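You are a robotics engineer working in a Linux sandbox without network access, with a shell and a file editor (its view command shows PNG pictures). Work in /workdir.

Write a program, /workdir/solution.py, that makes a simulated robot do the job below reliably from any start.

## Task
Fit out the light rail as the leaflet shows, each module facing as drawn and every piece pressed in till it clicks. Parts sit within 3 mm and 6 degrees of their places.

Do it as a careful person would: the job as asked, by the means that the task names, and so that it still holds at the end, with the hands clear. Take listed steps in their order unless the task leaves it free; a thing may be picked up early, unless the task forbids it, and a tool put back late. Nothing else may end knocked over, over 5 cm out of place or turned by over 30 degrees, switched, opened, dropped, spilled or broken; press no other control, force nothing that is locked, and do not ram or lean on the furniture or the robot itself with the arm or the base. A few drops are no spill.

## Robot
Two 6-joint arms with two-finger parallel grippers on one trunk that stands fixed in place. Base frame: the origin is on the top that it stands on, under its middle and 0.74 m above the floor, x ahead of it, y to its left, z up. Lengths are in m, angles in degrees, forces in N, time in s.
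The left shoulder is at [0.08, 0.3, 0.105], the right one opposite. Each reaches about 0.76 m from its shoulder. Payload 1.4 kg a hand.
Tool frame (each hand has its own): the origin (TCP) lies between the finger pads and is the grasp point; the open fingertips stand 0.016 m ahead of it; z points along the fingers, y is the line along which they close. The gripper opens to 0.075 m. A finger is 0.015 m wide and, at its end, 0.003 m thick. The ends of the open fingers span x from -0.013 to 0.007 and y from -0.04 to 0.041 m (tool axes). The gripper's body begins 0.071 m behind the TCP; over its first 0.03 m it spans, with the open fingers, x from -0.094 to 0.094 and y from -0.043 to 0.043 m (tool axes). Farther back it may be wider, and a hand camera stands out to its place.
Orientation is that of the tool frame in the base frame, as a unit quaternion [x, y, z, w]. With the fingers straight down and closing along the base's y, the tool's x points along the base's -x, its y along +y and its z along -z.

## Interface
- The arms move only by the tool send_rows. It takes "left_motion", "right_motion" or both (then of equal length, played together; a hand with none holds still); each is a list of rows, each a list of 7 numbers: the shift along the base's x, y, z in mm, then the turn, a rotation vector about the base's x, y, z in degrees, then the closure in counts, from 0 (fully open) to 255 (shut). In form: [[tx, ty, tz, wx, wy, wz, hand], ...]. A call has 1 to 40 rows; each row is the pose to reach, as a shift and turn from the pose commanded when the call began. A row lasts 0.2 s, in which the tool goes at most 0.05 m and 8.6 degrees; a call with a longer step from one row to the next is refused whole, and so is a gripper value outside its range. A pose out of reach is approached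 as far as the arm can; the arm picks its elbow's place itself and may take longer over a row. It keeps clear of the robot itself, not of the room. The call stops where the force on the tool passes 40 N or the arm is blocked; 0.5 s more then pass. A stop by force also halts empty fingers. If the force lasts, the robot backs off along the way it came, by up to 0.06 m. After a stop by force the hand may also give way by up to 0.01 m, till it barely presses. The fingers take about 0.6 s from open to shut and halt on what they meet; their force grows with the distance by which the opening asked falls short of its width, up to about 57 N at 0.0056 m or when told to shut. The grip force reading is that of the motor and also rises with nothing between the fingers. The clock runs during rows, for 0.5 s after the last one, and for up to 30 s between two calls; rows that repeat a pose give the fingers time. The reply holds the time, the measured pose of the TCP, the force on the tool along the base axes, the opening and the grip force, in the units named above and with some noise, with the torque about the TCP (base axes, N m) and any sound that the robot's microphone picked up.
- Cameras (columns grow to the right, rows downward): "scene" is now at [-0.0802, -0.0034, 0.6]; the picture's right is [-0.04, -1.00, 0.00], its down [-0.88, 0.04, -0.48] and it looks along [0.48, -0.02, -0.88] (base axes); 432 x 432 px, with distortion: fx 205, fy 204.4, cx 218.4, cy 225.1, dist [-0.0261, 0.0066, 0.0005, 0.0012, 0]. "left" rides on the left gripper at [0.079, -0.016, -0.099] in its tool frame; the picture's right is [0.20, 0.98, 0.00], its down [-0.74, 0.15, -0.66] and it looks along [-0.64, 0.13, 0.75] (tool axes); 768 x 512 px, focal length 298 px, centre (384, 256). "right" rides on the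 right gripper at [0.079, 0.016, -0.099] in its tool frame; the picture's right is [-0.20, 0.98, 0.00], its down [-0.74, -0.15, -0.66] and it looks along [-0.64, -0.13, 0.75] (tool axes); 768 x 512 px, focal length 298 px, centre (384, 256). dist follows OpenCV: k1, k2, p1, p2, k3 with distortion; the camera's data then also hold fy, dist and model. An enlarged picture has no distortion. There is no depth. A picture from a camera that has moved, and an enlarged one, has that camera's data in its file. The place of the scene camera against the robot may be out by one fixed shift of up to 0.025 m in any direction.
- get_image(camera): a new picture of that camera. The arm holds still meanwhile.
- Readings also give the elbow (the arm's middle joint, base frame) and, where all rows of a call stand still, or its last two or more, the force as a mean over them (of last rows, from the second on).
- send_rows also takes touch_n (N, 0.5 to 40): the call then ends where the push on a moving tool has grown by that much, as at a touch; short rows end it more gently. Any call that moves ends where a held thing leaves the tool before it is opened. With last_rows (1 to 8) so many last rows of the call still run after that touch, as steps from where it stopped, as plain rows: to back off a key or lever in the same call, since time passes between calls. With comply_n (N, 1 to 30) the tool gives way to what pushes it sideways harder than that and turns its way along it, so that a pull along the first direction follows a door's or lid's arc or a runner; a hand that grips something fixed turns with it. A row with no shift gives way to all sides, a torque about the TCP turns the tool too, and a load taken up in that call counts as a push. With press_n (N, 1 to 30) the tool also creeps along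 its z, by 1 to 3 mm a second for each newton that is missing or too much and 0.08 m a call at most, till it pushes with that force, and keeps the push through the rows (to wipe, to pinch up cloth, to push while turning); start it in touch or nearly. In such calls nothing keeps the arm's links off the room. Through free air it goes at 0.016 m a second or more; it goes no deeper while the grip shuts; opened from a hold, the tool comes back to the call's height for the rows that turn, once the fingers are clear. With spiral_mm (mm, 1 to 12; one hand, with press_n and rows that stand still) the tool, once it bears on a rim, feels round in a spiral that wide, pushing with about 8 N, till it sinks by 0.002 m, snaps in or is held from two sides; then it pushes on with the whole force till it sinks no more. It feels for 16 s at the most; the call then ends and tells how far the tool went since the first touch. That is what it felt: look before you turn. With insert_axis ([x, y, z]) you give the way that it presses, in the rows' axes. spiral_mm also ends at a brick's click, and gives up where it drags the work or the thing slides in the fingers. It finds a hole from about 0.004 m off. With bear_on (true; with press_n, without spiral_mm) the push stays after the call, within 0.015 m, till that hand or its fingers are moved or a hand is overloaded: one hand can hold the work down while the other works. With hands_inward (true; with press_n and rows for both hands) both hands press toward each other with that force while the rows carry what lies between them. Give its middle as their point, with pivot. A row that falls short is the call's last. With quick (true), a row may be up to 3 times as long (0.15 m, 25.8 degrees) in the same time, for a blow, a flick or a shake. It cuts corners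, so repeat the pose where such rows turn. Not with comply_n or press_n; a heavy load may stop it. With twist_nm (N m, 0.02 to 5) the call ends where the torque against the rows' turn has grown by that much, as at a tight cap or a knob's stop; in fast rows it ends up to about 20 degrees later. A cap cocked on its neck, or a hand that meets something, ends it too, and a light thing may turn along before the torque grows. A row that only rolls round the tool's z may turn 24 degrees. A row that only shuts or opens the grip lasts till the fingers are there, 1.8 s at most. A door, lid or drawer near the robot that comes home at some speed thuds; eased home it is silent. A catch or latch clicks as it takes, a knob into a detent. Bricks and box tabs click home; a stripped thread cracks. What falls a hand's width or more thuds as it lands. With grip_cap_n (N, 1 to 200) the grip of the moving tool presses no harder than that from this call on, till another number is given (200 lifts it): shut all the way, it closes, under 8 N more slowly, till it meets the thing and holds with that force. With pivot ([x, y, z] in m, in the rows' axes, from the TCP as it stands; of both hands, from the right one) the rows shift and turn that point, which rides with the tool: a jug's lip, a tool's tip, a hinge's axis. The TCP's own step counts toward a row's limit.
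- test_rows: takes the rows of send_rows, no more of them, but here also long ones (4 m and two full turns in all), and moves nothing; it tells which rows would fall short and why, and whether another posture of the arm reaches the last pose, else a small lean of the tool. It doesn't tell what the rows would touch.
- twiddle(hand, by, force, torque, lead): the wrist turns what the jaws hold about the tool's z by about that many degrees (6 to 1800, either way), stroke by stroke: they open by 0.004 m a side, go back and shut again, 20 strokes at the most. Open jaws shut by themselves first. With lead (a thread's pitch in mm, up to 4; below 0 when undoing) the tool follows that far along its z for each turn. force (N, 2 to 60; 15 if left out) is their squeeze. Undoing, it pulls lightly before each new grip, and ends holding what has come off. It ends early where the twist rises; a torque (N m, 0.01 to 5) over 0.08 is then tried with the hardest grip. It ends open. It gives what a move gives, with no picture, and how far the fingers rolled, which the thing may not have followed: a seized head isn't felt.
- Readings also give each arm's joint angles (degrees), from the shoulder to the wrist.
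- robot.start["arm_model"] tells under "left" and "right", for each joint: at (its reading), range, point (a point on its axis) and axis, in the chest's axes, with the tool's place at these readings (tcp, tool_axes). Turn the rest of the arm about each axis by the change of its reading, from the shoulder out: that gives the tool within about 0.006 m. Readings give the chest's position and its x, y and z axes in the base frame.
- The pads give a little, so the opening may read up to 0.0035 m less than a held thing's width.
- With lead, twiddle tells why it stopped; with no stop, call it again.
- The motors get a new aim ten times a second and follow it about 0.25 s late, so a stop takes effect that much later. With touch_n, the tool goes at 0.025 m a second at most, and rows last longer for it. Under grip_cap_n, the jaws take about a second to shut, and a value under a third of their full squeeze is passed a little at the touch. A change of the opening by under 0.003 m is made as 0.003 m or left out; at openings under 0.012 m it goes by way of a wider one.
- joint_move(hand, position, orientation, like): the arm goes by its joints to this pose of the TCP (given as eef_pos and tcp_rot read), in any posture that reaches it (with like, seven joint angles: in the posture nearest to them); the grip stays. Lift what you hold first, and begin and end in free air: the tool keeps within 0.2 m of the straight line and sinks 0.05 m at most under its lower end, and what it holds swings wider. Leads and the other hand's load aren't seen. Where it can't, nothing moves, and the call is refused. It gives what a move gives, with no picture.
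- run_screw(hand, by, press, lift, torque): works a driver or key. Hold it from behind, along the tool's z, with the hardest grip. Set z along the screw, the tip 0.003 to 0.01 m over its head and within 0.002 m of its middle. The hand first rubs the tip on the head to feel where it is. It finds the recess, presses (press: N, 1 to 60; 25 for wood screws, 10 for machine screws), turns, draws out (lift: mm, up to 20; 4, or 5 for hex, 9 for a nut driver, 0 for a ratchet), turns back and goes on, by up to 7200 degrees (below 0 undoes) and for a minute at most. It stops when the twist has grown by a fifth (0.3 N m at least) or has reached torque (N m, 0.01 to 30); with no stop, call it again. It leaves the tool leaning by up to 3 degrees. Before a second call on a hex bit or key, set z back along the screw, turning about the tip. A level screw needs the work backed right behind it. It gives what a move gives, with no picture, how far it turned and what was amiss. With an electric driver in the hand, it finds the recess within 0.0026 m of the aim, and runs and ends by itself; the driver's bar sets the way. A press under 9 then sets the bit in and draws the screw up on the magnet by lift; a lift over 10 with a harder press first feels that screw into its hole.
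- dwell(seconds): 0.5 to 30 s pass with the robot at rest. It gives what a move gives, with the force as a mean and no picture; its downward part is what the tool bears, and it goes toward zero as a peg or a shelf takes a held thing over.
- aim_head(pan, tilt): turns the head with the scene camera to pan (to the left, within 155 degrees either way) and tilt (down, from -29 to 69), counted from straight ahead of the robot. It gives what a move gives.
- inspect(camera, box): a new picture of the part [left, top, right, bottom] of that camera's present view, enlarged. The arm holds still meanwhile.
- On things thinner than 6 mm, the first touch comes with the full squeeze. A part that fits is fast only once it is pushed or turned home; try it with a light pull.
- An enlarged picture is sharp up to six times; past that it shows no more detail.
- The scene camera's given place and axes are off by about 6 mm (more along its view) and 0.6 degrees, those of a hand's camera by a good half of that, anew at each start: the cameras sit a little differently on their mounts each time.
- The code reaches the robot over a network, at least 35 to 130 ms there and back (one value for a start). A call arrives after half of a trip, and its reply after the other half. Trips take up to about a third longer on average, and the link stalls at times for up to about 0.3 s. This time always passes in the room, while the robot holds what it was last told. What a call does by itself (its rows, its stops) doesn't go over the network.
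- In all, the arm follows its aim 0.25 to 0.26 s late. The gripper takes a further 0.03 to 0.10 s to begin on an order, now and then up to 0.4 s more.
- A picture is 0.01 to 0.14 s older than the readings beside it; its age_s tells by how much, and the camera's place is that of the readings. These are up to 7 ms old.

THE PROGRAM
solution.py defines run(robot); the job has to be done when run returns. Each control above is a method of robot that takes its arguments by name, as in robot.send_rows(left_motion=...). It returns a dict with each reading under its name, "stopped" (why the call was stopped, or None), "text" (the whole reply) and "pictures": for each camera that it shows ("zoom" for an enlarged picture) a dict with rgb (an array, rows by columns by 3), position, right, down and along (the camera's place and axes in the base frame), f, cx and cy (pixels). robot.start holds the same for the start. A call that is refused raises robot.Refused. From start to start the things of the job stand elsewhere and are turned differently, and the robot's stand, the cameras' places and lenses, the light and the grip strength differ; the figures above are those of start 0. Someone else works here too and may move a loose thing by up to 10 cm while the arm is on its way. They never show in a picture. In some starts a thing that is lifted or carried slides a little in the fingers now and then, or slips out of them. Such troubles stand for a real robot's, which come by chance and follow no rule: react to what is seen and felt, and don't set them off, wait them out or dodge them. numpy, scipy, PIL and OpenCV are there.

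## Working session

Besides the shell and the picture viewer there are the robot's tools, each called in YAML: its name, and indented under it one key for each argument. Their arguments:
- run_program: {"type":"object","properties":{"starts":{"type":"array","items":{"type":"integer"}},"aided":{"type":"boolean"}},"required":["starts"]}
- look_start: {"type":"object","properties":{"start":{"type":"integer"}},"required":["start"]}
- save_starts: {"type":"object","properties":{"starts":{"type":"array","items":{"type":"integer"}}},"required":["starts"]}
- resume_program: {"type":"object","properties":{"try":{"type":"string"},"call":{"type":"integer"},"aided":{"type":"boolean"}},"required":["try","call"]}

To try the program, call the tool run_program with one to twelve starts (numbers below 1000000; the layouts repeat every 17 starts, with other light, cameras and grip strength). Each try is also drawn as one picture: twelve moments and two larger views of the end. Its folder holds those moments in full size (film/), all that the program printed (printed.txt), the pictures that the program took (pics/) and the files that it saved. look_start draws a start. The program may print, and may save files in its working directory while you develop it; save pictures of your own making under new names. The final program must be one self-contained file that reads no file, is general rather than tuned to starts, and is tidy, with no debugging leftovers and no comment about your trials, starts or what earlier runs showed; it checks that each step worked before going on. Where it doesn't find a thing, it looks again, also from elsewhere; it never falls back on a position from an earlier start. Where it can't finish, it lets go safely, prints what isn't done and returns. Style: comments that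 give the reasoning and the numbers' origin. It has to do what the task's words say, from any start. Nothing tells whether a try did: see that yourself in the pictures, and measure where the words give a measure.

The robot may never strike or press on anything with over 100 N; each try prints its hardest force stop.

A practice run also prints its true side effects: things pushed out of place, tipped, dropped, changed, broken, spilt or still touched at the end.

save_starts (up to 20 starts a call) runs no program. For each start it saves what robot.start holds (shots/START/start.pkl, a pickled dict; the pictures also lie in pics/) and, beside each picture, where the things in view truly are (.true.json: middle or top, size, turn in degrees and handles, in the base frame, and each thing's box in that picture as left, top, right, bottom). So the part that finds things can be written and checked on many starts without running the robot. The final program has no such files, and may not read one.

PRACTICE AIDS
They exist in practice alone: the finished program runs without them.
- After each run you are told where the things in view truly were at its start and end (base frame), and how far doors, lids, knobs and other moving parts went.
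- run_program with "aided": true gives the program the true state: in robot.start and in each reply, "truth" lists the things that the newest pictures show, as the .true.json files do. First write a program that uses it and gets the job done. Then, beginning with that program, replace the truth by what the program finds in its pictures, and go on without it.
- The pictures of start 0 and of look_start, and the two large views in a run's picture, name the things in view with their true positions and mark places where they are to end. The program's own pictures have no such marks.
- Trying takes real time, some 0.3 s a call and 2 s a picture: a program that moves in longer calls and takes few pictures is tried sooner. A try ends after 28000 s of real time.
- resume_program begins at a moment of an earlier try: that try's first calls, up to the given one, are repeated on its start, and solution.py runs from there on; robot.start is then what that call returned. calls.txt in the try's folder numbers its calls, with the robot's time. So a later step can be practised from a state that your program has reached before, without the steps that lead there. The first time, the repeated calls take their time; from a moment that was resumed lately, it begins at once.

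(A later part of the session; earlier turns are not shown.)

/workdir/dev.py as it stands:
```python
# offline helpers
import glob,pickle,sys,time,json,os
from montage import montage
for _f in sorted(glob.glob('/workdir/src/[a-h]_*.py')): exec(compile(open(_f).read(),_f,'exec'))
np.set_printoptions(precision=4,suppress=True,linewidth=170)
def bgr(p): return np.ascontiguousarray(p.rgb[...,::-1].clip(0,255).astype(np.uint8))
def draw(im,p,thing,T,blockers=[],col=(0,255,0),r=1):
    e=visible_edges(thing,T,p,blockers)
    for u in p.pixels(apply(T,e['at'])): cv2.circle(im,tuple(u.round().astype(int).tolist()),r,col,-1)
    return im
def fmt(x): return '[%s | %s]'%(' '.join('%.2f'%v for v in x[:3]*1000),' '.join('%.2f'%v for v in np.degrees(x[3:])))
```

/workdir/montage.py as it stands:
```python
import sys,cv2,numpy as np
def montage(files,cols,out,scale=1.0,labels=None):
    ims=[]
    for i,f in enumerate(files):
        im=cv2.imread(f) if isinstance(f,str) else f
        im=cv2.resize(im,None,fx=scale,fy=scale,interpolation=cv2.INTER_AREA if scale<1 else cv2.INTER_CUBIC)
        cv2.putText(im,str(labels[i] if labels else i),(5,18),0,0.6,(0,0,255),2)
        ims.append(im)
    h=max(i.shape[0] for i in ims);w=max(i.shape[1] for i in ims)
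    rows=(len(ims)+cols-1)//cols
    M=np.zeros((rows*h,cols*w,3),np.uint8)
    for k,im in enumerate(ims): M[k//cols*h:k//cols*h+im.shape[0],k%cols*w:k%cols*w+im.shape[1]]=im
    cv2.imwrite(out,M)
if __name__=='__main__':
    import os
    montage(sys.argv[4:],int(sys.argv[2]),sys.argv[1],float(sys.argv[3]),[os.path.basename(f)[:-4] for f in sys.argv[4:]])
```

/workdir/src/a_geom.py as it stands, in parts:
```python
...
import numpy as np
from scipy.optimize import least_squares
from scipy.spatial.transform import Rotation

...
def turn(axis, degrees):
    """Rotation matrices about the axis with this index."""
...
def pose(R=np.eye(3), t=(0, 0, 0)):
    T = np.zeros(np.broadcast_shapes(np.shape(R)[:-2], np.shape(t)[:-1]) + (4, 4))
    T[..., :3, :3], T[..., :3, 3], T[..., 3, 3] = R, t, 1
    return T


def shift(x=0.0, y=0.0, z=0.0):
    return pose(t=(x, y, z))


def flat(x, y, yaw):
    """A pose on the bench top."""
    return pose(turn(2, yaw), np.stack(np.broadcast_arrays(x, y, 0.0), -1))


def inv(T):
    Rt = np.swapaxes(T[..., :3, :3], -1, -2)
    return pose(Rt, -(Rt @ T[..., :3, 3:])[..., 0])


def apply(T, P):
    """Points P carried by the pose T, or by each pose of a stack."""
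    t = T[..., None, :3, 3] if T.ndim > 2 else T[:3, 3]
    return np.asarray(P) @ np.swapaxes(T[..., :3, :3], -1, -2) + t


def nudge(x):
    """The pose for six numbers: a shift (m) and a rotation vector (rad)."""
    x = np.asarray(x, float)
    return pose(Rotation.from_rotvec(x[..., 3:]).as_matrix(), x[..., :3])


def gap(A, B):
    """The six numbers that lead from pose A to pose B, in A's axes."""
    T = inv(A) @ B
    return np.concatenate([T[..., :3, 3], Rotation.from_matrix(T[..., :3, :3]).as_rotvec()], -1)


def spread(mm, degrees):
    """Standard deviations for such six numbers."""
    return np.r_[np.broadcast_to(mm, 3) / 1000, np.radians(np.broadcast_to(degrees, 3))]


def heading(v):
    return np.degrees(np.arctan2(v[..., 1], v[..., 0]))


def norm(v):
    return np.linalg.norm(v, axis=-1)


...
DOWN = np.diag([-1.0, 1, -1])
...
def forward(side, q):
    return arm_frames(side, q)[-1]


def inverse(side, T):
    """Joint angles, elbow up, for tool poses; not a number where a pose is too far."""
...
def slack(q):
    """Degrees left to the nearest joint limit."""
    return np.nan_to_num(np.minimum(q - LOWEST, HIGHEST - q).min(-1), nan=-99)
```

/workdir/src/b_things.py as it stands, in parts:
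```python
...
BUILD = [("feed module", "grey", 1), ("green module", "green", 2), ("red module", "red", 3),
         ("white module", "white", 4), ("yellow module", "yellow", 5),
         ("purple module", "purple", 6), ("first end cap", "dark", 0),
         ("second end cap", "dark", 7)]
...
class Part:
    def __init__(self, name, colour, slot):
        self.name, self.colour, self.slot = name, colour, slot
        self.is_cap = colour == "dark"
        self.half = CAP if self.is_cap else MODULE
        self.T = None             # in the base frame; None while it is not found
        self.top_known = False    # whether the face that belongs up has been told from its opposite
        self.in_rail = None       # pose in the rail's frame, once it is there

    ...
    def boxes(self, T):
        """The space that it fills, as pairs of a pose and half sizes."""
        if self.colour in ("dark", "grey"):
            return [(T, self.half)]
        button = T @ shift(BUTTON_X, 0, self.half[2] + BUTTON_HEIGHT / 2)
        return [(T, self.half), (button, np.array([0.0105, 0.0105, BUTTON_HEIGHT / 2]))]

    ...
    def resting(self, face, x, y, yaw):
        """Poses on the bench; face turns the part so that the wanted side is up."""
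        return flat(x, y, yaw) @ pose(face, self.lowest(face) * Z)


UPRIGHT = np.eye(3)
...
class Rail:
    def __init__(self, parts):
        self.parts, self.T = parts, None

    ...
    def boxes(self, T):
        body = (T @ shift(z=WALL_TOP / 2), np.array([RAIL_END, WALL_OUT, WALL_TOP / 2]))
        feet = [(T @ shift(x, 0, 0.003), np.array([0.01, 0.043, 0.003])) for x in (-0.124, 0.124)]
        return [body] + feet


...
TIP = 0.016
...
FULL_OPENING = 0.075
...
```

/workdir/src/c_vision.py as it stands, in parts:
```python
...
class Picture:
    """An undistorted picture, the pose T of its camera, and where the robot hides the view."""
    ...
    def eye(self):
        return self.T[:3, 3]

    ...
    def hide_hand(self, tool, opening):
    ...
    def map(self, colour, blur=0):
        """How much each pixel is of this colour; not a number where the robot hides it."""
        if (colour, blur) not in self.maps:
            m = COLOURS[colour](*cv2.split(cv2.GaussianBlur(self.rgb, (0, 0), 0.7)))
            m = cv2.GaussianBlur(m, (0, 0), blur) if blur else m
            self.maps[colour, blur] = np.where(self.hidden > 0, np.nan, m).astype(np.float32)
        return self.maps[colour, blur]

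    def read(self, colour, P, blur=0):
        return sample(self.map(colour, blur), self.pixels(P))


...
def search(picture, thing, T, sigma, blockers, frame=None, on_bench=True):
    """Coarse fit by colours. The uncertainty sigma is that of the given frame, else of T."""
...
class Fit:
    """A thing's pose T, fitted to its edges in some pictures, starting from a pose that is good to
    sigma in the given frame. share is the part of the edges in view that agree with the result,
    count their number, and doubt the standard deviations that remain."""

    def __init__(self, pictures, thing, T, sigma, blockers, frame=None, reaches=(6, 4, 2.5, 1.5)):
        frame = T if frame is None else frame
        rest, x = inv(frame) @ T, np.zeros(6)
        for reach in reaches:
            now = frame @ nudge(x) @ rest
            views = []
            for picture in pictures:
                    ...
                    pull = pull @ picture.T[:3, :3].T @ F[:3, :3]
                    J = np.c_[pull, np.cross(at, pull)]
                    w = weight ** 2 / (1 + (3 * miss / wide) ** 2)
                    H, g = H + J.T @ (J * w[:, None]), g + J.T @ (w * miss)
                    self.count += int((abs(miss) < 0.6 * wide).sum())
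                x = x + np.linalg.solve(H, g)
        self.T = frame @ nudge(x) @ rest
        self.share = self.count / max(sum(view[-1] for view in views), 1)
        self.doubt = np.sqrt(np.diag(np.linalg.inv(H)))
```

View /workdir/start0/pics/000_scene.png

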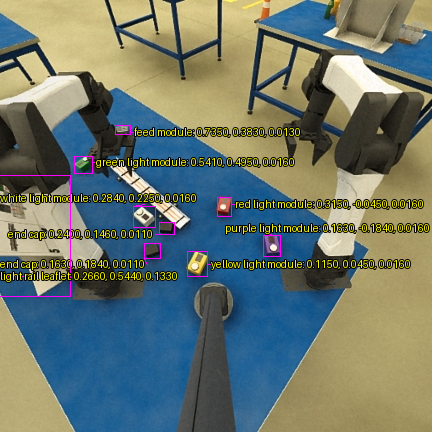

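```bash
cd /workdir && python -c "
exec(open('dev.py').read())
log=pickle.load(open('runs/007_start12/log.pkl','rb'))
print(type(log[0]),len(log[0]))
for e in log[0]:
    if isinstance(e,dict):
        print({k:(v if k!='rgb' else v.shape) for k,v in e.items() if k not in ('text',)})
    else: print(e)
" | cut -c1-1500; cat runs/007_start12/calls.txt | head -8
```

```text
<class 'tuple'> 4
full
{'position': array([0.3813, 0.2264, 0.1744]), 'right': array([-0.8349,  0.5505, -0.0044]), 'down': array([0.4118, 0.6299, 0.6586]), 'along': array([ 0.3653,  0.548 , -0.7524]), 'f': 298.4, 'cx': 384.0, 'cy': 256.0, 'age_s': 0.03, 'rgb': (512, 768, 3)}
[[-0.708  -0.7061  0.0063  0.4275]
 [-0.7061  0.7081  0.0004  0.2941]
 [-0.0048 -0.0041 -1.      0.0756]
 [ 0.      0.      0.      1.    ]]
[ 3.6 28.6 79.9 71.1  0.  41.3]
1 2.6 s send_rows
2 2.6 s get_image
3 2.7 s inspect
4 4.1 s send_rows
5 4.1 s get_image
6 4.2 s inspect
7 6.9 s send_rows
8 7.0 s get_image
```

```bash
cd /workdir && python -c "
exec(open('dev.py').read())
log=pickle.load(open('runs/007_start12/log.pkl','rb'))
for l in log[:2]:
  print({k:(v if k!='rgb' else v.shape) for k,v in l[1].items()})
s=pickle.load(open('shots/12/start.pkl','rb'))
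print({k:(v if k!='rgb' else v.shape) for k,v in s['pictures']['scene'].items()})
log=pickle.load(open('runs/009_start12/log.pkl','rb'))
for l in log[-4:]:
  print({k:(v if k!='rgb' else v.shape) for k,v in l[1].items()}); print(l[2].keys())
" | cut -c1-700
```

```text
{'position': array([0.3813, 0.2264, 0.1744]), 'right': array([-0.8349,  0.5505, -0.0044]), 'down': array([0.4118, 0.6299, 0.6586]), 'along': array([ 0.3653,  0.548 , -0.7524]), 'f': 298.4, 'cx': 384.0, 'cy': 256.0, 'age_s': 0.03, 'rgb': (512, 768, 3)}
{'position': array([0.3813, 0.2265, 0.1744]), 'right': array([-0.8349,  0.5504, -0.0042]), 'down': array([0.4118, 0.6299, 0.6586]), 'along': array([ 0.3651,  0.5481, -0.7525]), 'f': 763.9, 'cx': 384.0, 'cy': 512.0, 'age_s': 0.024, 'rgb': (512, 768, 3)}
{'position': array([-0.0816,  0.0066,  0.599 ]), 'right': array([ 0.0842, -0.9964,  0.    ]), 'down': array([-0.8803, -0.0744, -0.4686]), 'along': array([ 0.4669,  0.0395, -0.8834]), 'f': 240.4, 'cx': 218.4, 'cy': 225.1, 'fy': 239.7, 'dist': array([-0.0261,  0.0066,  0.0005,  0.0012,  0.    ]), 'model': 'radial', 'age_s': 0.037, 'rgb': (432, 432, 3)}
{'position': array([-0.1458, -0.0807,  0.6017]), 'right': array([-0.9847, -0.1744,  0.    ]), 'down': array([-0.1512,  0.8536, -0.4985]), 'along': array([ 0.087 , -0.4909, -0.8669]), 'f': 233.1, 'cx': 219.3, 'cy': 225.4, 'age_s': 0.03, 'rgb': (432, 432, 3)}
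dict_keys(['stopped', 'text', 'clock', 'left_eef_pos', 'left_tcp_rot', 'left_ft_force', 'left_wrist_torque', 'left_gripper_width', 'left_grasp_force', 'left_joint angles', 'left_elbow', 'right_eef_pos', 'right_tcp_rot', 'right_ft_force', 'right_wrist_torque', 'right_gripper_width', 'right_grasp_force', 'right_joint angles', 'right_elbow', 'chest position', 'chest axes', 'head pan, tilt', 'truth', 'pictures'])
{'position': array([-0.087 , -0.0372,  0.6017]), 'right': array([-0.4541, -0.891 ,  0.    ]), 'down': array([-0.7723,  0.3936, -0.4986]), 'along': array([ 0.4442, -0.2264, -0.8668]), 'f': 233.1, 'cx': 219.3, 'cy': 225.4, 'age_s': 0.023, 'rgb': (432, 432, 3)}
dict_keys(['stopped', 'text', 'clock', 'left_eef_pos', 'left_tcp_rot', 'left_ft_force', 'left_wrist_torque', 'left_gripper_width', 'left_grasp_force', 'left_joint angles', 'left_elbow', 'right_eef_pos', 'right_tcp_rot', 'right_ft_force', 'right_wrist_torque', 'right_gripper_width', 'right_grasp_force', 'right_joint angles', 'right_elbow', 'chest position', 'chest axes', 'head pan, tilt', 'truth', 'pictures'])
{'position': array([-0.0871,  0.0373,  0.6017]), 'right': array([ 0.4553, -0.8903,  0.    ]), 'down': array([-0.7717, -0.3947, -0.4987]), 'along': array([ 0.444 ,  0.2271, -0.8668]), 'f': 233.1, 'cx': 219.3, 'cy': 225.4, 'age_s': 0.026, 'rgb': (432, 432, 3)}
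dict_keys(['stopped', 'text', 'clock', 'left_eef_pos', 'left_tcp_rot', 'left_ft_force', 'left_wrist_torque', 'left_gripper_width', 'left_grasp_force', 'left_joint angles', 'left_elbow', 'right_eef_pos', 'right_tcp_rot', 'right_ft_force', 'right_wrist_torque', 'right_gripper_width', 'right_grasp_force', 'right_joint angles', 'right_elbow', 'chest position', 'chest axes', 'head pan, tilt', 'truth', 'pictures'])
{'position': array([-0.1459,  0.0807,  0.6017]), 'right': array([ 0.985 , -0.1723,  0.    ]), 'down': array([-0.1493, -0.8538, -0.4987]), 'along': array([ 0.0859,  0.4913, -0.8667]), 'f': 233.1, 'cx': 219.3, 'cy': 225.4, 'age_s': 0.019, 'rgb': (432, 432, 3)}
dict_keys(['stopped', 'text', 'clock', 'left_eef_pos', 'left_tcp_rot', 'left_ft_force', 'left_wrist_torque', 'left_gripper_width', 'left_grasp_force', 'left_joint angles', 'left_elbow', 'right_eef_pos', 'right_tcp_rot', 'right_ft_force', 'right_wrist_torque', 'right_gripper_width', 'right_grasp_force', 'right_joint angles', 'right_elbow', 'chest position', 'chest axes', 'head pan, tilt', 'truth', 'pictures'])
```

```bash
cd /workdir && cat > src/d_estimate.py <<'EOF'
# ------------------------------------------------------------------ what is where
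# The joint readings are off by degrees and the cameras by millimetres. One Kalman filter holds
# these errors together with the places of the things; every sighting of a thing that lies flat on
# the bench improves both.

class Estimate:
    def __init__(self):
        self.x, self.cover = np.zeros(0), np.zeros((0, 0))

    def add(self, sigma):
        """Takes in new unknowns, first guessed to be zero, and gives their indices."""
        self.x = np.r_[self.x, np.zeros(len(sigma))]
        self.cover = block_diag(self.cover, np.diag(np.square(sigma)))
        return np.arange(len(self.x) - len(sigma), len(self.x))

    def loosen(self, index, sigma):
        self.cover[index, index] += np.square(sigma)

    @staticmethod
    def slope(model, index, x):
        """The pose that the model gives for x, and how it changes with x."""
        T, J = model(x), np.zeros((6, len(x)))
        J[:, index] = gap(T, np.array([model(x + 1e-5 * e) for e in np.eye(len(x))[index]])).T / 1e-5
        return T, J

    def doubt(self, model, index):
        J = self.slope(model, index, self.x)[1]
        return np.sqrt(np.diag(J @ self.cover @ J.T))

    def update(self, model, index, seen, cover):
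        """Takes in a measured pose, unless it is over seven standard deviations off."""
        x = self.x
        for _ in range(3):
            T, J = self.slope(model, index, x)
            miss = gap(T, seen) + J @ (x - self.x)
            S = J @ self.cover @ J.T + cover
            gain = self.cover @ J.T @ np.linalg.inv(S)
            x = self.x + gain @ miss
        if miss @ np.linalg.solve(S, miss) > 7 ** 2:
            return False
        self.x, self.cover = x, self.cover - gain @ S @ gain.T
        return True


class Spot:
    """Where a thing lies on the bench: a first pose, and unknown corrections to its x, y and turn."""

    def __init__(self, estimate, T, mm, degrees):
        self.estimate, self.first = estimate, T
        self.index = estimate.add([mm / 1000, mm / 1000, degrees])

    def model(self, x):
        dx, dy, turned = x[self.index]
        return pose(turn(2, turned) @ self.first[:3, :3], self.first[:3, 3] + [dx, dy, 0])

    @property
    def T(self):
        return self.model(self.estimate.x)


def sight(estimate, picture, thing, spot, blockers, frame=np.eye(4), least=30):
    """Fits a thing near where it is expected, and tells the filter. The frame, given in the thing's
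    own, is about the middle of what is seen of it. Tells whether the thing was there."""
    def model(x):
        return inv(picture.model(x)) @ spot.model(x) @ frame

    index = np.r_[picture.index, spot.index]
    sigma = 1.5 * estimate.doubt(model, index) + spread(0.5, 0.3)
    picture.T, T = picture.model(estimate.x), spot.T
    T = search(picture, thing, T, sigma, blockers, T @ frame)
    fit = Fit([picture], thing, T, 3 * sigma, blockers, T @ frame)
    good = fit.share > 0.7 and fit.count >= least and estimate.update(
        model, index, inv(picture.T) @ fit.T @ frame, fit.cover + np.diag(spread(0.1, 0.05) ** 2))
    trace("sight", getattr(thing, "name", "rail"), good, round(fit.share, 2), fit.count,
          "moved", gap(picture.T @ model(estimate.x), fit.T @ frame), "sig", sigma)
    picture.T = picture.model(estimate.x)
    return good
EOF
python - <<'EOF'
import re
p='/workdir/src/a_geom.py';s=open(p).read()
s=s.replace("from scipy.optimize import least_squares\n","from scipy.linalg import block_diag\n");open(p,'w').write(s)
p='/workdir/src/c_vision.py';s=open(p).read()
s=s.replace("        self.doubt = np.sqrt(np.diag(np.linalg.inv(H)))\n","        self.cover = np.linalg.inv(H)\n")
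s=s.replace("count their number, and doubt the standard deviations that remain.","count their number, and cover the covariance that remains.")
open(p,'w').write(s)
p='/workdir/src/b_things.py';s=open(p).read()
s=s.replace("""        self.T = None             # in the base frame; None while it is not found
""","""        self.spot = None          # where it lies on the bench, while it does and is found
""")
s=s.replace("self.parts, self.T = parts, None","self.parts, self.spot = parts, None")
open(p,'w').write(s)
EOF
cat > src/e_arm.py <<'EOF'
# ------------------------------------------------------------------ driving an arm

PLAY = np.array([0.28, 0.68, 0.58, 0.40, 0.28, 0.38])     # degrees that friction holds a joint back


class Link:
    """The robot's controls, and the newest of its readings."""

    def __init__(self, robot):
        self.robot, self.readings = robot, dict(robot.start)

    def call(self, control, **arguments):
        reply = getattr(self.robot, control)(**arguments)
        self.readings.update(reply)
        return reply


def between(A, B, n):
    """n poses on the straight way from A to B, the last of them B."""
    return A @ nudge(np.arange(1, n + 1)[:, None] / n * gap(A, B))


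class Arm:
    def __init__(self, link, estimate, side):
        self.link, self.estimate, self.side = link, estimate, side
        self.mount = inv(self.read_pose) @ Picture(link.readings["pictures"][side]).T
        # The wrist's readings are the worst; the figures for the mount are the stated ones.
        self.joint_errors = estimate.add([0.7, 0.8, 1.0, 2.0, 2.0, 3.0])
        self.mount_errors = estimate.add(spread(2.2, 0.3))
        self.asked = FULL_OPENING
        self.last_looked = self.q

    def reading(self, name):
        return self.link.readings[f"{self.side}_{name}"]

    @property
    def read_pose(self):
        return pose(Rotation.from_quat(self.reading("tcp_rot")).as_matrix(), self.reading("eef_pos"))

    @property
    def q(self):
        return inverse(self.side, self.read_pose) + self.estimate.x[self.joint_errors]

    @property
    def tool(self):
        return forward(self.side, self.q)

    @property
    def opening(self):
        return self.reading("gripper_width")

    def look(self, box=None):
        if box is None:
            data = self.link.call("get_image", camera=self.side)["pictures"][self.side]
        else:
            data = self.link.call("inspect", camera=self.side, box=box)["pictures"]["zoom"]
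        # The joints' errors change with the posture, by about 0.2 degrees over a long move.
        travel = abs(self.q - self.last_looked).max()
        self.estimate.loosen(self.joint_errors, 0.03 + 0.2 * np.sqrt(min(travel / 40, 1)))
        self.last_looked, read = self.q, inverse(self.side, self.read_pose)
        picture = Picture(data)
        picture.index = np.r_[self.joint_errors, self.mount_errors]
        picture.model = lambda x: (forward(self.side, read + x[self.joint_errors]) @ self.mount
                                   @ nudge(x[self.mount_errors]))
        picture.T = picture.model(self.estimate.x)
        picture.hide_hand(self.tool, self.opening)
        return picture

    def send(self, path, **options):
        """Plays joint angles, one row each. Rows count from the commanded pose, so each call
        carries the present lag along, and a further call takes out what is left of it."""
        path = np.array(path)
        while True:
            now = self.read_pose
            poses = forward(self.side, path[:40] - self.estimate.x[self.joint_errors])
            turns = Rotation.from_matrix(poses[:, :3, :3] @ now[:3, :3].T).as_rotvec(degrees=True)
            n = np.argmax(np.r_[norm(turns) > 130, True])       # rotation vectors wrap at 180
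            closure = np.clip(round(255 * (1 - self.asked / FULL_OPENING)), 0, 255)
            rows = [[*map(float, 1000 * (T[:3, 3] - now[:3, 3])), *map(float, w), int(closure)]
                    for T, w in zip(poses[:n], turns)]
            reply = self.link.call("send_rows", **{self.side + "_motion": rows}, **options)
            path = path[n:]
            if reply["stopped"] or not len(path):
                return reply

    def steps(self, corners, mm=35, degrees=6):
        """Joint angles, a row apart, on straight lines in joint space through the corners."""
        fine = np.vstack([self.q] + [np.linspace(a, b, 40) for a, b in zip([self.q, *corners], corners)])
        T = forward(self.side, fine)
        moves = gap(T[:-1], T[1:])
        cost = np.max([norm(moves[:, :3]) * 1000 / mm, np.degrees(norm(moves[:, 3:])) / degrees,
                       abs(np.diff(fine, axis=0)).max(1) / (1.5 * degrees)], 0)
        way = np.r_[0, np.cumsum(cost + 1e-9)]
        # Half steps at both ends keep a held part from being jerked.
        n = int(way[-1]) + 2
        marks = np.cumsum(np.r_[0.5, np.ones(n - 2), 0.5])
        return np.array([np.interp(marks * way[-1] / marks[-1], way, joint) for joint in fine.T]).T

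    def line_to(self, T, mm=10):
        """Joint angles, a row apart, on the straight way to a tool pose."""
        move = gap(self.tool, T)
        n = 1 + int(max(norm(move[:3]) * 1000 / mm, np.degrees(norm(move[3:])) / 5))
        return inverse(self.side, between(self.tool, T, n))

    def set_opening(self, width, **options):
        self.asked = width
        return self.send([self.q] * 2, **options)
EOF
cat > exp_common.py <<'EOF'
import pickle, time
np.set_printoptions(precision=2,suppress=True,linewidth=200)
def fmt(x): return '[%s | %s]'%(' '.join('%.2f'%v for v in x[:3]*1000),' '.join('%.2f'%v for v in np.degrees(x[3:])))
def trace(*a):
    print(*[fmt(x) if isinstance(x,np.ndarray) and x.shape==(6,) and abs(x).max()<0.8 else x for x in a])
def truth_pose(t):
    return flat(*t['centre'][:2],t['yaw'])
EOF
cat > exp.py <<'EOF'
def short(r,side):
    t=r['text'].split('\n')
    return [l for l in t if not l.startswith(('left_','right_','chest','head','clock'))], 'F',r[side+'_ft_force'],'w',r[side+'_gripper_width'],'g',r[side+'_grasp_force']
def run(robot):
    link=Link(robot);est=Estimate();arm=Arm(link,est,'left')
    parts=[Part(*b) for b in BUILD];rail=Rail(parts);red=parts[2]
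    rail.spot=Spot(est,flat(.312,.187,-135),15,3)
    red.spot=Spot(est,red.resting(UPRIGHT,.264,.224,-38),10,5)
    def goto(T): 
        r=arm.send(arm.steps([inverse('left',T)]))
        if r['stopped']: print(r['stopped'])
    def see_rail(p):
        c=apply(inv(rail.spot.T),arm.tool[:3,3]); return sight(est,p,rail,rail.spot,[],shift(np.clip(c[0],-.17,.17)))
    for x,yaw,z,tilt in ((-.12,0,.09,0),(-.03,90,.1,0),(.05,180,.12,15),(-.03,180,.08,0)):
        T=rail.spot.T@shift(x,0,z)@pose(turn(2,yaw)@turn(1,tilt)@DOWN)
        q=inverse('left',T)
        if slack(q)<3: print('skip',q);continue
        goto(T);p=arm.look();see_rail(p);sight(est,p,red,red.spot,rail.boxes(rail.spot.T))
        print(est.x[arm.joint_errors],fmt(est.x[arm.mount_errors]),rail.spot.T[:2,3]*1000,heading(rail.spot.T[:3,0]),red.spot.T[:2,3]*1000)
    seat=lambda: rail.spot.T@red.seat()
    best=max((0,180),key=lambda a:min(slack(inverse('left',P@pose(turn(2,a)@DOWN))) for P in (red.spot.T,seat())))
    G=pose(turn(2,best)@DOWN,(0,0,.013-.012+TIP));print('grasp',best)
    goto(shift(z=.05)@red.spot.T@G)
    arm.set_opening(.056)
    p=arm.look();see_rail(p);sight(est,p,red,red.spot,rail.boxes(rail.spot.T))
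    arm.send(arm.line_to(shift(z=.02)@red.spot.T@G));print('miss',fmt(gap(shift(z=.02)@red.spot.T@G,arm.tool)))
    p=arm.look();see_rail(p);sight(est,p,red,red.spot,rail.boxes(rail.spot.T))
    arm.send(arm.line_to(red.spot.T@G));print('miss',fmt(gap(red.spot.T@G,arm.tool)))
    r=arm.set_opening(0);print(*short(r,'left'))
    held=inv(arm.tool)@red.spot.T
    r=arm.send(arm.line_to(shift(z=.05)@arm.tool));print(*short(r,'left'))
    def see_held(p,held):
        T=search(p,red,arm.tool@held,spread(3,3),[],on_bench=False)
        f=Fit([p],red,T,spread(5,5),[]);h=inv(arm.tool)@f.T
        print('held',round(f.share,2),f.count,fmt(gap(inv(G),h)),fmt(np.sqrt(np.diag(f.cover))));return h
    held=see_held(arm.look(),held)
    goto(shift(z=.03)@seat()@inv(held))
    for k in range(4):
        p=arm.look();held=see_held(p,held)
        sight(est,p,rail,rail.spot,red.boxes(arm.tool@held),red.seat())
        print('off',fmt(gap(seat(),arm.tool@held)))
        if k<3: arm.send(arm.line_to(shift(z=.012)@seat()@inv(held)))
    for z in (.004,-.004,-.012,-.02):
        r=arm.send(arm.line_to(shift(z=-.008)@arm.tool,3));print(*short(r,'left'))
        p=arm.look();held=see_held(p,held)
        sight(est,p,rail,rail.spot,red.boxes(arm.tool@held),red.seat())
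        print('off',fmt(gap(seat(),arm.tool@held)))
    print(est.x[arm.joint_errors],fmt(est.x[arm.mount_errors]))
EOF
cat src/[a-e]_*.py exp_common.py exp.py > solution.py; python -c "import solution"
```

```text
(no output)
```

run_program:
  starts: [12]
  aided: true

```text
start 12: the program ran to its end; ended at 34 s after 31 calls; force stops 0; side effects: put red is still touched; picture: runs/010_start12/film.png
truly, at the start (base frame, m): feed module middle [0.221, -0.057, 0.013], turned -138.0 degrees; green light module middle [0.17, -0.197, 0.016], turned -19.0 degrees; red light module middle [0.264, 0.224, 0.016], turned -38.0 degrees; white light module middle [-0.059, 0.134, 0.016], turned 137.0 degrees; yellow light module middle [0.681, 0.337, 0.016], turned -141.0 degrees; purple light module middle [0.51, 0.389, 0.016], turned -35.0 degrees; end cap middle [0.471, 0.166, 0.011], turned 56.0 degrees; end cap middle [0.358, 0.04, 0.011], turned 105.0 degrees; light rail leaflet middle [0.557, -0.009, 0.133], turned -138.0 degrees
truly, at the end (base frame, m): feed module middle [0.221, -0.057, 0.013], turned -138.0 degrees; green light module middle [0.17, -0.197, 0.016], turned -19.0 degrees; red light module middle [0.326, 0.206, 0.029], turned -135.0 degrees; white light module middle [-0.059, 0.134, 0.016], turned 137.0 degrees; yellow light module middle [0.681, 0.337, 0.016], turned -141.0 degrees; purple light module middle [0.51, 0.389, 0.016], turned -35.0 degrees; end cap middle [0.471, 0.166, 0.011], turned 56.0 degrees; end cap middle [0.358, 0.04, 0.011], turned 105.0 degrees; light rail leaflet middle [0.557, -0.009, 0.133], turned -138.0 degrees
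z of: [110.0, -140.0]"] F [-0.2, 0.2, -1.4] w 0.0392 g 50.5
held 0.91 96 [0.71 0.17 1.75 | -0.09 -0.53 0.35] [0.19 0.18 0.28 | 0.70 0.34 0.35]
held 0.91 94 [0.75 -0.25 1.67 | -1.94 -0.46 -0.20] [0.22 0.15 0.31 | 0.56 0.36 0.34]
sight rail False 0.09 10 moved [-49.45 -41.47 -0.68 | -1.34 -0.53 -0.69] sig [23.77 23.89 3.08 | 1.21 1.06 5.01]
off [1.18 -3.89 32.76 | -2.61 -0.96 0.12]
held 0.9 95 [0.53 0.06 1.87 | -0.45 -0.22 0.35] [0.19 0.18 0.29 | 0.69 0.35 0.34]
sight rail False 0.19 22 moved [-31.72 -18.62 5.06 | -4.06 -4.78 -1.46] sig [23.78 23.89 3.33 | 1.26 1.08 5.02]
off [-0.84 5.50 14.17 | 1.81 0.28 0.24]
held 0.84 87 [0.41 -0.58 2.04 | -2.97 -0.16 -0.29] [0.23 0.15 0.36 | 0.54 0.40 0.35]
sight rail False 0.15 18 moved [-38.10 -31.47 9.80 | -1.48 -1.51 -0.78] sig [23.78 23.90 3.39 | 1.27 1.09 5.02]
off [0.36 1.03 13.46 | -1.55 0.06 -0.64]
held 0.87 90 [0.57 -0.20 1.77 | -1.68 -0.20 -0.23] [0.21 0.13 0.32 | 0.50 0.35 0.34]
sight rail False 0.28 40 moved [-1.85 -2.97 -3.08 | -0.14 -0.78 -0.56] sig [23.78 23.91 3.47 | 1.28 1.10 5.02]
off [0.20 -0.23 8.65 | -0.01 0.06 -0.33]
["left joints allow a turn about the tool's z of: [10.0, -230.0]"] F [0.8, -1.3, 5.6] w 0.0392 g 50.7
held 0.9 95 [0.65 0.03 1.66 | -0.85 -0.24 0.06] [0.20 0.19 0.30 | 0.70 0.34 0.33]
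sight rail True 0.96 145 moved [0.02 -0.06 -0.08 | 0.36 -0.01 -0.00] sig [23.79 23.91 3.52 | 1.29 1.10 5.02]
off [5.13 -0.50 6.06 | 0.65 0.06 0.23]
["left joints allow a turn about the tool's z of: [10.0, -230.0]"] F [0.7, -1.0, 12.0] w 0.0392 g 50.9
held 0.9 95 [0.74 -0.01 1.55 | -1.06 -0.31 0.03] [0.20 0.19 0.30 | 0.68 0.34 0.33]
sight rail True 0.95 144 moved [0.04 -0.02 -0.16 | 0.23 -0.02 -0.01] sig [1.08 1.16 1.25 | 0.87 0.53 0.46]
off [5.28 -0.54 5.93 | 0.78 0.12 0.20]
["left joints allow a turn about the tool's z of: [10.0, -230.0]"] F [-0.6, -1.0, 16.7] w 0.0392 g 51.0
held 0.91 96 [0.72 -0.04 1.64 | -1.25 -0.39 -0.04] [0.20 0.18 0.29 | 0.66 0.34 0.32]
sight rail True 0.96 139 moved [0.12 0.03 -0.28 | 0.13 -0.05 0.00] sig [1.04 1.13 1.16 | 0.78 0.48 0.44]
off [5.34 -0.63 6.05 | 0.99 0.18 0.13]
["left joints allow a turn about the tool's z of: [10.0, -230.0]"] F [-1.4, 0.1, 20.7] w 0.0392 g 51.2
held 0.88 91 [1.19 -0.41 2.03 | -3.01 -4.14 -0.41] [0.19 0.13 0.33 | 0.50 0.37 0.33]
sight rail True 0.93 127 moved [0.08 0.06 -0.13 | -0.11 0.08 -0.01] sig [1.12 1.25 1.23 | 0.74 0.47 0.45]
off [4.54 -0.61 4.49 | -0.44 -3.07 -0.32]
[ 0.27  0.01  0.3  -1.64 -0.72 -4.91] [1.30 1.54 0.53 | -0.21 -0.25 -0.22]
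```

```bash
cd /workdir && cat runs/010_start12/printed.txt | head -40; ls runs/010_start12/pics; cat runs/010_start12/calls.txt | tr '\n' ';'
```

```text
skip [ -10.97    9.08  102.74   68.17    0.   -124.03]
sight rail False 0.0 0 moved [-82.03 -180.06 -2.77 | 6.98 -0.92 -6.37] sig [28.50 30.69 9.50 | 3.84 3.44 6.78]
sight red module True 0.96 82 moved [-0.01 0.00 0.01 | 0.06 0.04 0.01] sig [25.20 23.24 9.34 | 3.40 3.88 9.13]
[-0.01  0.25  0.18 -0.9  -0.94 -1.41] [0.13 -0.24 0.39 | -0.00 -0.02 -0.01] [312. 187.] -135.0 [261.33 222.66]
sight rail False 0.0 0 moved [49.97 64.53 14.07 | 2.77 1.54 -9.88] sig [24.33 25.45 3.54 | 2.19 1.35 6.07]
sight red module True 0.78 66 moved [-0.35 -0.84 1.73 | -0.66 3.70 1.90] sig [7.26 6.83 2.94 | 1.30 2.21 1.08]
[-0.2  -0.6  -0.25 -3.09 -1.14 -3.36] [0.92 0.62 1.25 | 0.02 -0.21 -0.20] [312. 187.] -135.0 [276.5  219.01]
sight rail False 0.0 0 moved [306.86 -31.71 -11.58 | 5.49 -0.41 -11.97] sig [23.89 24.20 2.61 | 1.34 1.19 5.55]
sight red module True 0.99 116 moved [0.36 -0.18 0.56 | 0.17 -0.98 -0.44] sig [5.07 2.44 2.37 | 1.14 1.37 0.96]
[-0.02 -0.29  0.21 -2.12 -1.03 -4.91] [0.42 1.40 0.32 | -0.21 -0.12 -0.06] [312. 187.] -135.0 [272.54 224.79]
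grasp 0
sight rail False 0.0 0 moved [-260.56 284.62 -7.68 | 0.44 -3.53 -16.34] sig [23.90 23.79 3.11 | 1.21 0.99 5.04]
sight red module True 0.94 128 moved [-0.02 0.02 0.11 | 0.23 -0.25 -0.10] sig [4.33 3.47 2.59 | 0.97 1.22 0.91]
miss [-1.07 0.93 -3.36 | -0.64 -0.94 -0.24]
sight rail False 0.0 0 moved [-96.90 219.08 -2.85 | -2.44 -4.24 -7.36] sig [23.64 23.44 1.85 | 0.89 0.87 4.99]
sight red module True 0.95 129 moved [0.02 0.02 0.00 | 0.20 -0.13 0.01] sig [1.91 1.47 1.54 | 0.86 0.90 0.70]
miss [0.73 0.47 0.87 | -0.20 -0.08 0.33]
["left joints allow a turn about the tool's z of: [110.0, -140.0]"] F [0.1, -0.1, 0.9] w 0.0392 g 51.5
["left joints allow a turn about the tool's z of: [110.0, -140.0]"] F [-0.2, 0.2, -1.4] w 0.0392 g 50.5
held 0.91 96 [0.71 0.17 1.75 | -0.09 -0.53 0.35] [0.19 0.18 0.28 | 0.70 0.34 0.35]
held 0.91 94 [0.75 -0.25 1.67 | -1.94 -0.46 -0.20] [0.22 0.15 0.31 | 0.56 0.36 0.34]
sight rail False 0.09 10 moved [-49.45 -41.47 -0.68 | -1.34 -0.53 -0.69] sig [23.77 23.89 3.08 | 1.21 1.06 5.01]
off [1.18 -3.89 32.76 | -2.61 -0.96 0.12]
held 0.9 95 [0.53 0.06 1.87 | -0.45 -0.22 0.35] [0.19 0.18 0.29 | 0.69 0.35 0.34]
sight rail False 0.19 22 moved [-31.72 -18.62 5.06 | -4.06 -4.78 -1.46] sig [23.78 23.89 3.33 | 1.26 1.08 5.02]
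off [-0.84 5.50 14.17 | 1.81 0.28 0.24]
held 0.84 87 [0.41 -0.58 2.04 | -2.97 -0.16 -0.29] [0.23 0.15 0.36 | 0.54 0.40 0.35]
sight rail False 0.15 18 moved [-38.10 -31.47 9.80 | -1.48 -1.51 -0.78] sig [23.78 23.90 3.39 | 1.27 1.09 5.02]
off [0.36 1.03 13.46 | -1.55 0.06 -0.64]
held 0.87 90 [0.57 -0.20 1.77 | -1.68 -0.20 -0.23] [0.21 0.13 0.32 | 0.50 0.35 0.34]
sight rail False 0.28 40 moved [-1.85 -2.97 -3.08 | -0.14 -0.78 -0.56] sig [23.78 23.91 3.47 | 1.28 1.10 5.02]
off [0.20 -0.23 8.65 | -0.01 0.06 -0.33]
["left joints allow a turn about the tool's z of: [10.0, -230.0]"] F [0.8, -1.3, 5.6] w 0.0392 g 50.7
held 0.9 95 [0.65 0.03 1.66 | -0.85 -0.24 0.06] [0.20 0.19 0.30 | 0.70 0.34 0.33]
sight rail True 0.96 145 moved [0.02 -0.06 -0.08 | 0.36 -0.01 -0.00] sig [23.79 23.91 3.52 | 1.29 1.10 5.02]
off [5.13 -0.50 6.06 | 0.65 0.06 0.23]
["left joints allow a turn about the tool's z of: [10.0, -230.0]"] F [0.7, -1.0, 12.0] w 0.0392 g 50.9
held 0.9 95 [0.74 -0.01 1.55 | -1.06 -0.31 0.03] [0.20 0.19 0.30 | 0.68 0.34 0.33]
sight rail True 0.95 144 moved [0.04 -0.02 -0.16 | 0.23 -0.02 -0.01] sig [1.08 1.16 1.25 | 0.87 0.53 0.46]
off [5.28 -0.54 5.93 | 0.78 0.12 0.20]
000_left.json
000_left.png
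000_right.json
000_right.png
000_scene.json
000_scene.png
002_left.json
002_left.png
005_left.json
005_left.png
007_left.json
007_left.png
011_left.json
011_left.png
013_left.json
013_left.png
018_left.json
018_left.png
021_left.json
021_left.png
023_left.json
023_left.png
025_left.json
025_left.png
027_left.json
027_left.png
030_left.json
030_left.png
032_left.json
032_left.png
034_left.json
034_left.png
036_left.json
036_left.png
1 2.4 s send_rows;2 2.4 s get_image;3 6.8 s send_rows;4 6.8 s get_image;5 8.5 s send_rows;6 8.5 s get_image;7 12.4 s send_rows;8 13.5 s send_rows;9 13.6 s get_image;10 15.1 s send_rows;11 15.2 s get_image;12 16.7 s send_rows;13 17.9 s send_rows;14 19.6 s send_rows;15 19.7 s get_image;16 24.0 s send_rows;17 24.0 s get_image;18 25.5 s send_rows;19 25.5 s get_image;20 26.5 s send_rows;21 26.6 s get_image;22 27.6 s send_rows;23 27.6 s get_image;24 29.1 s send_rows;25 29.1 s get_image;26 30.6 s send_rows;27 30.6 s get_image;28 32.0 s send_rows;29 32.1 s get_image;30 33.4 s send_rows;31 33.5 s get_image;
```

```bash
cd /workdir && python montage.py v/r10a.png 2 1.0 runs/010_start12/pics/{002,013,025,032}_left.png
```

```text
(no output)
```

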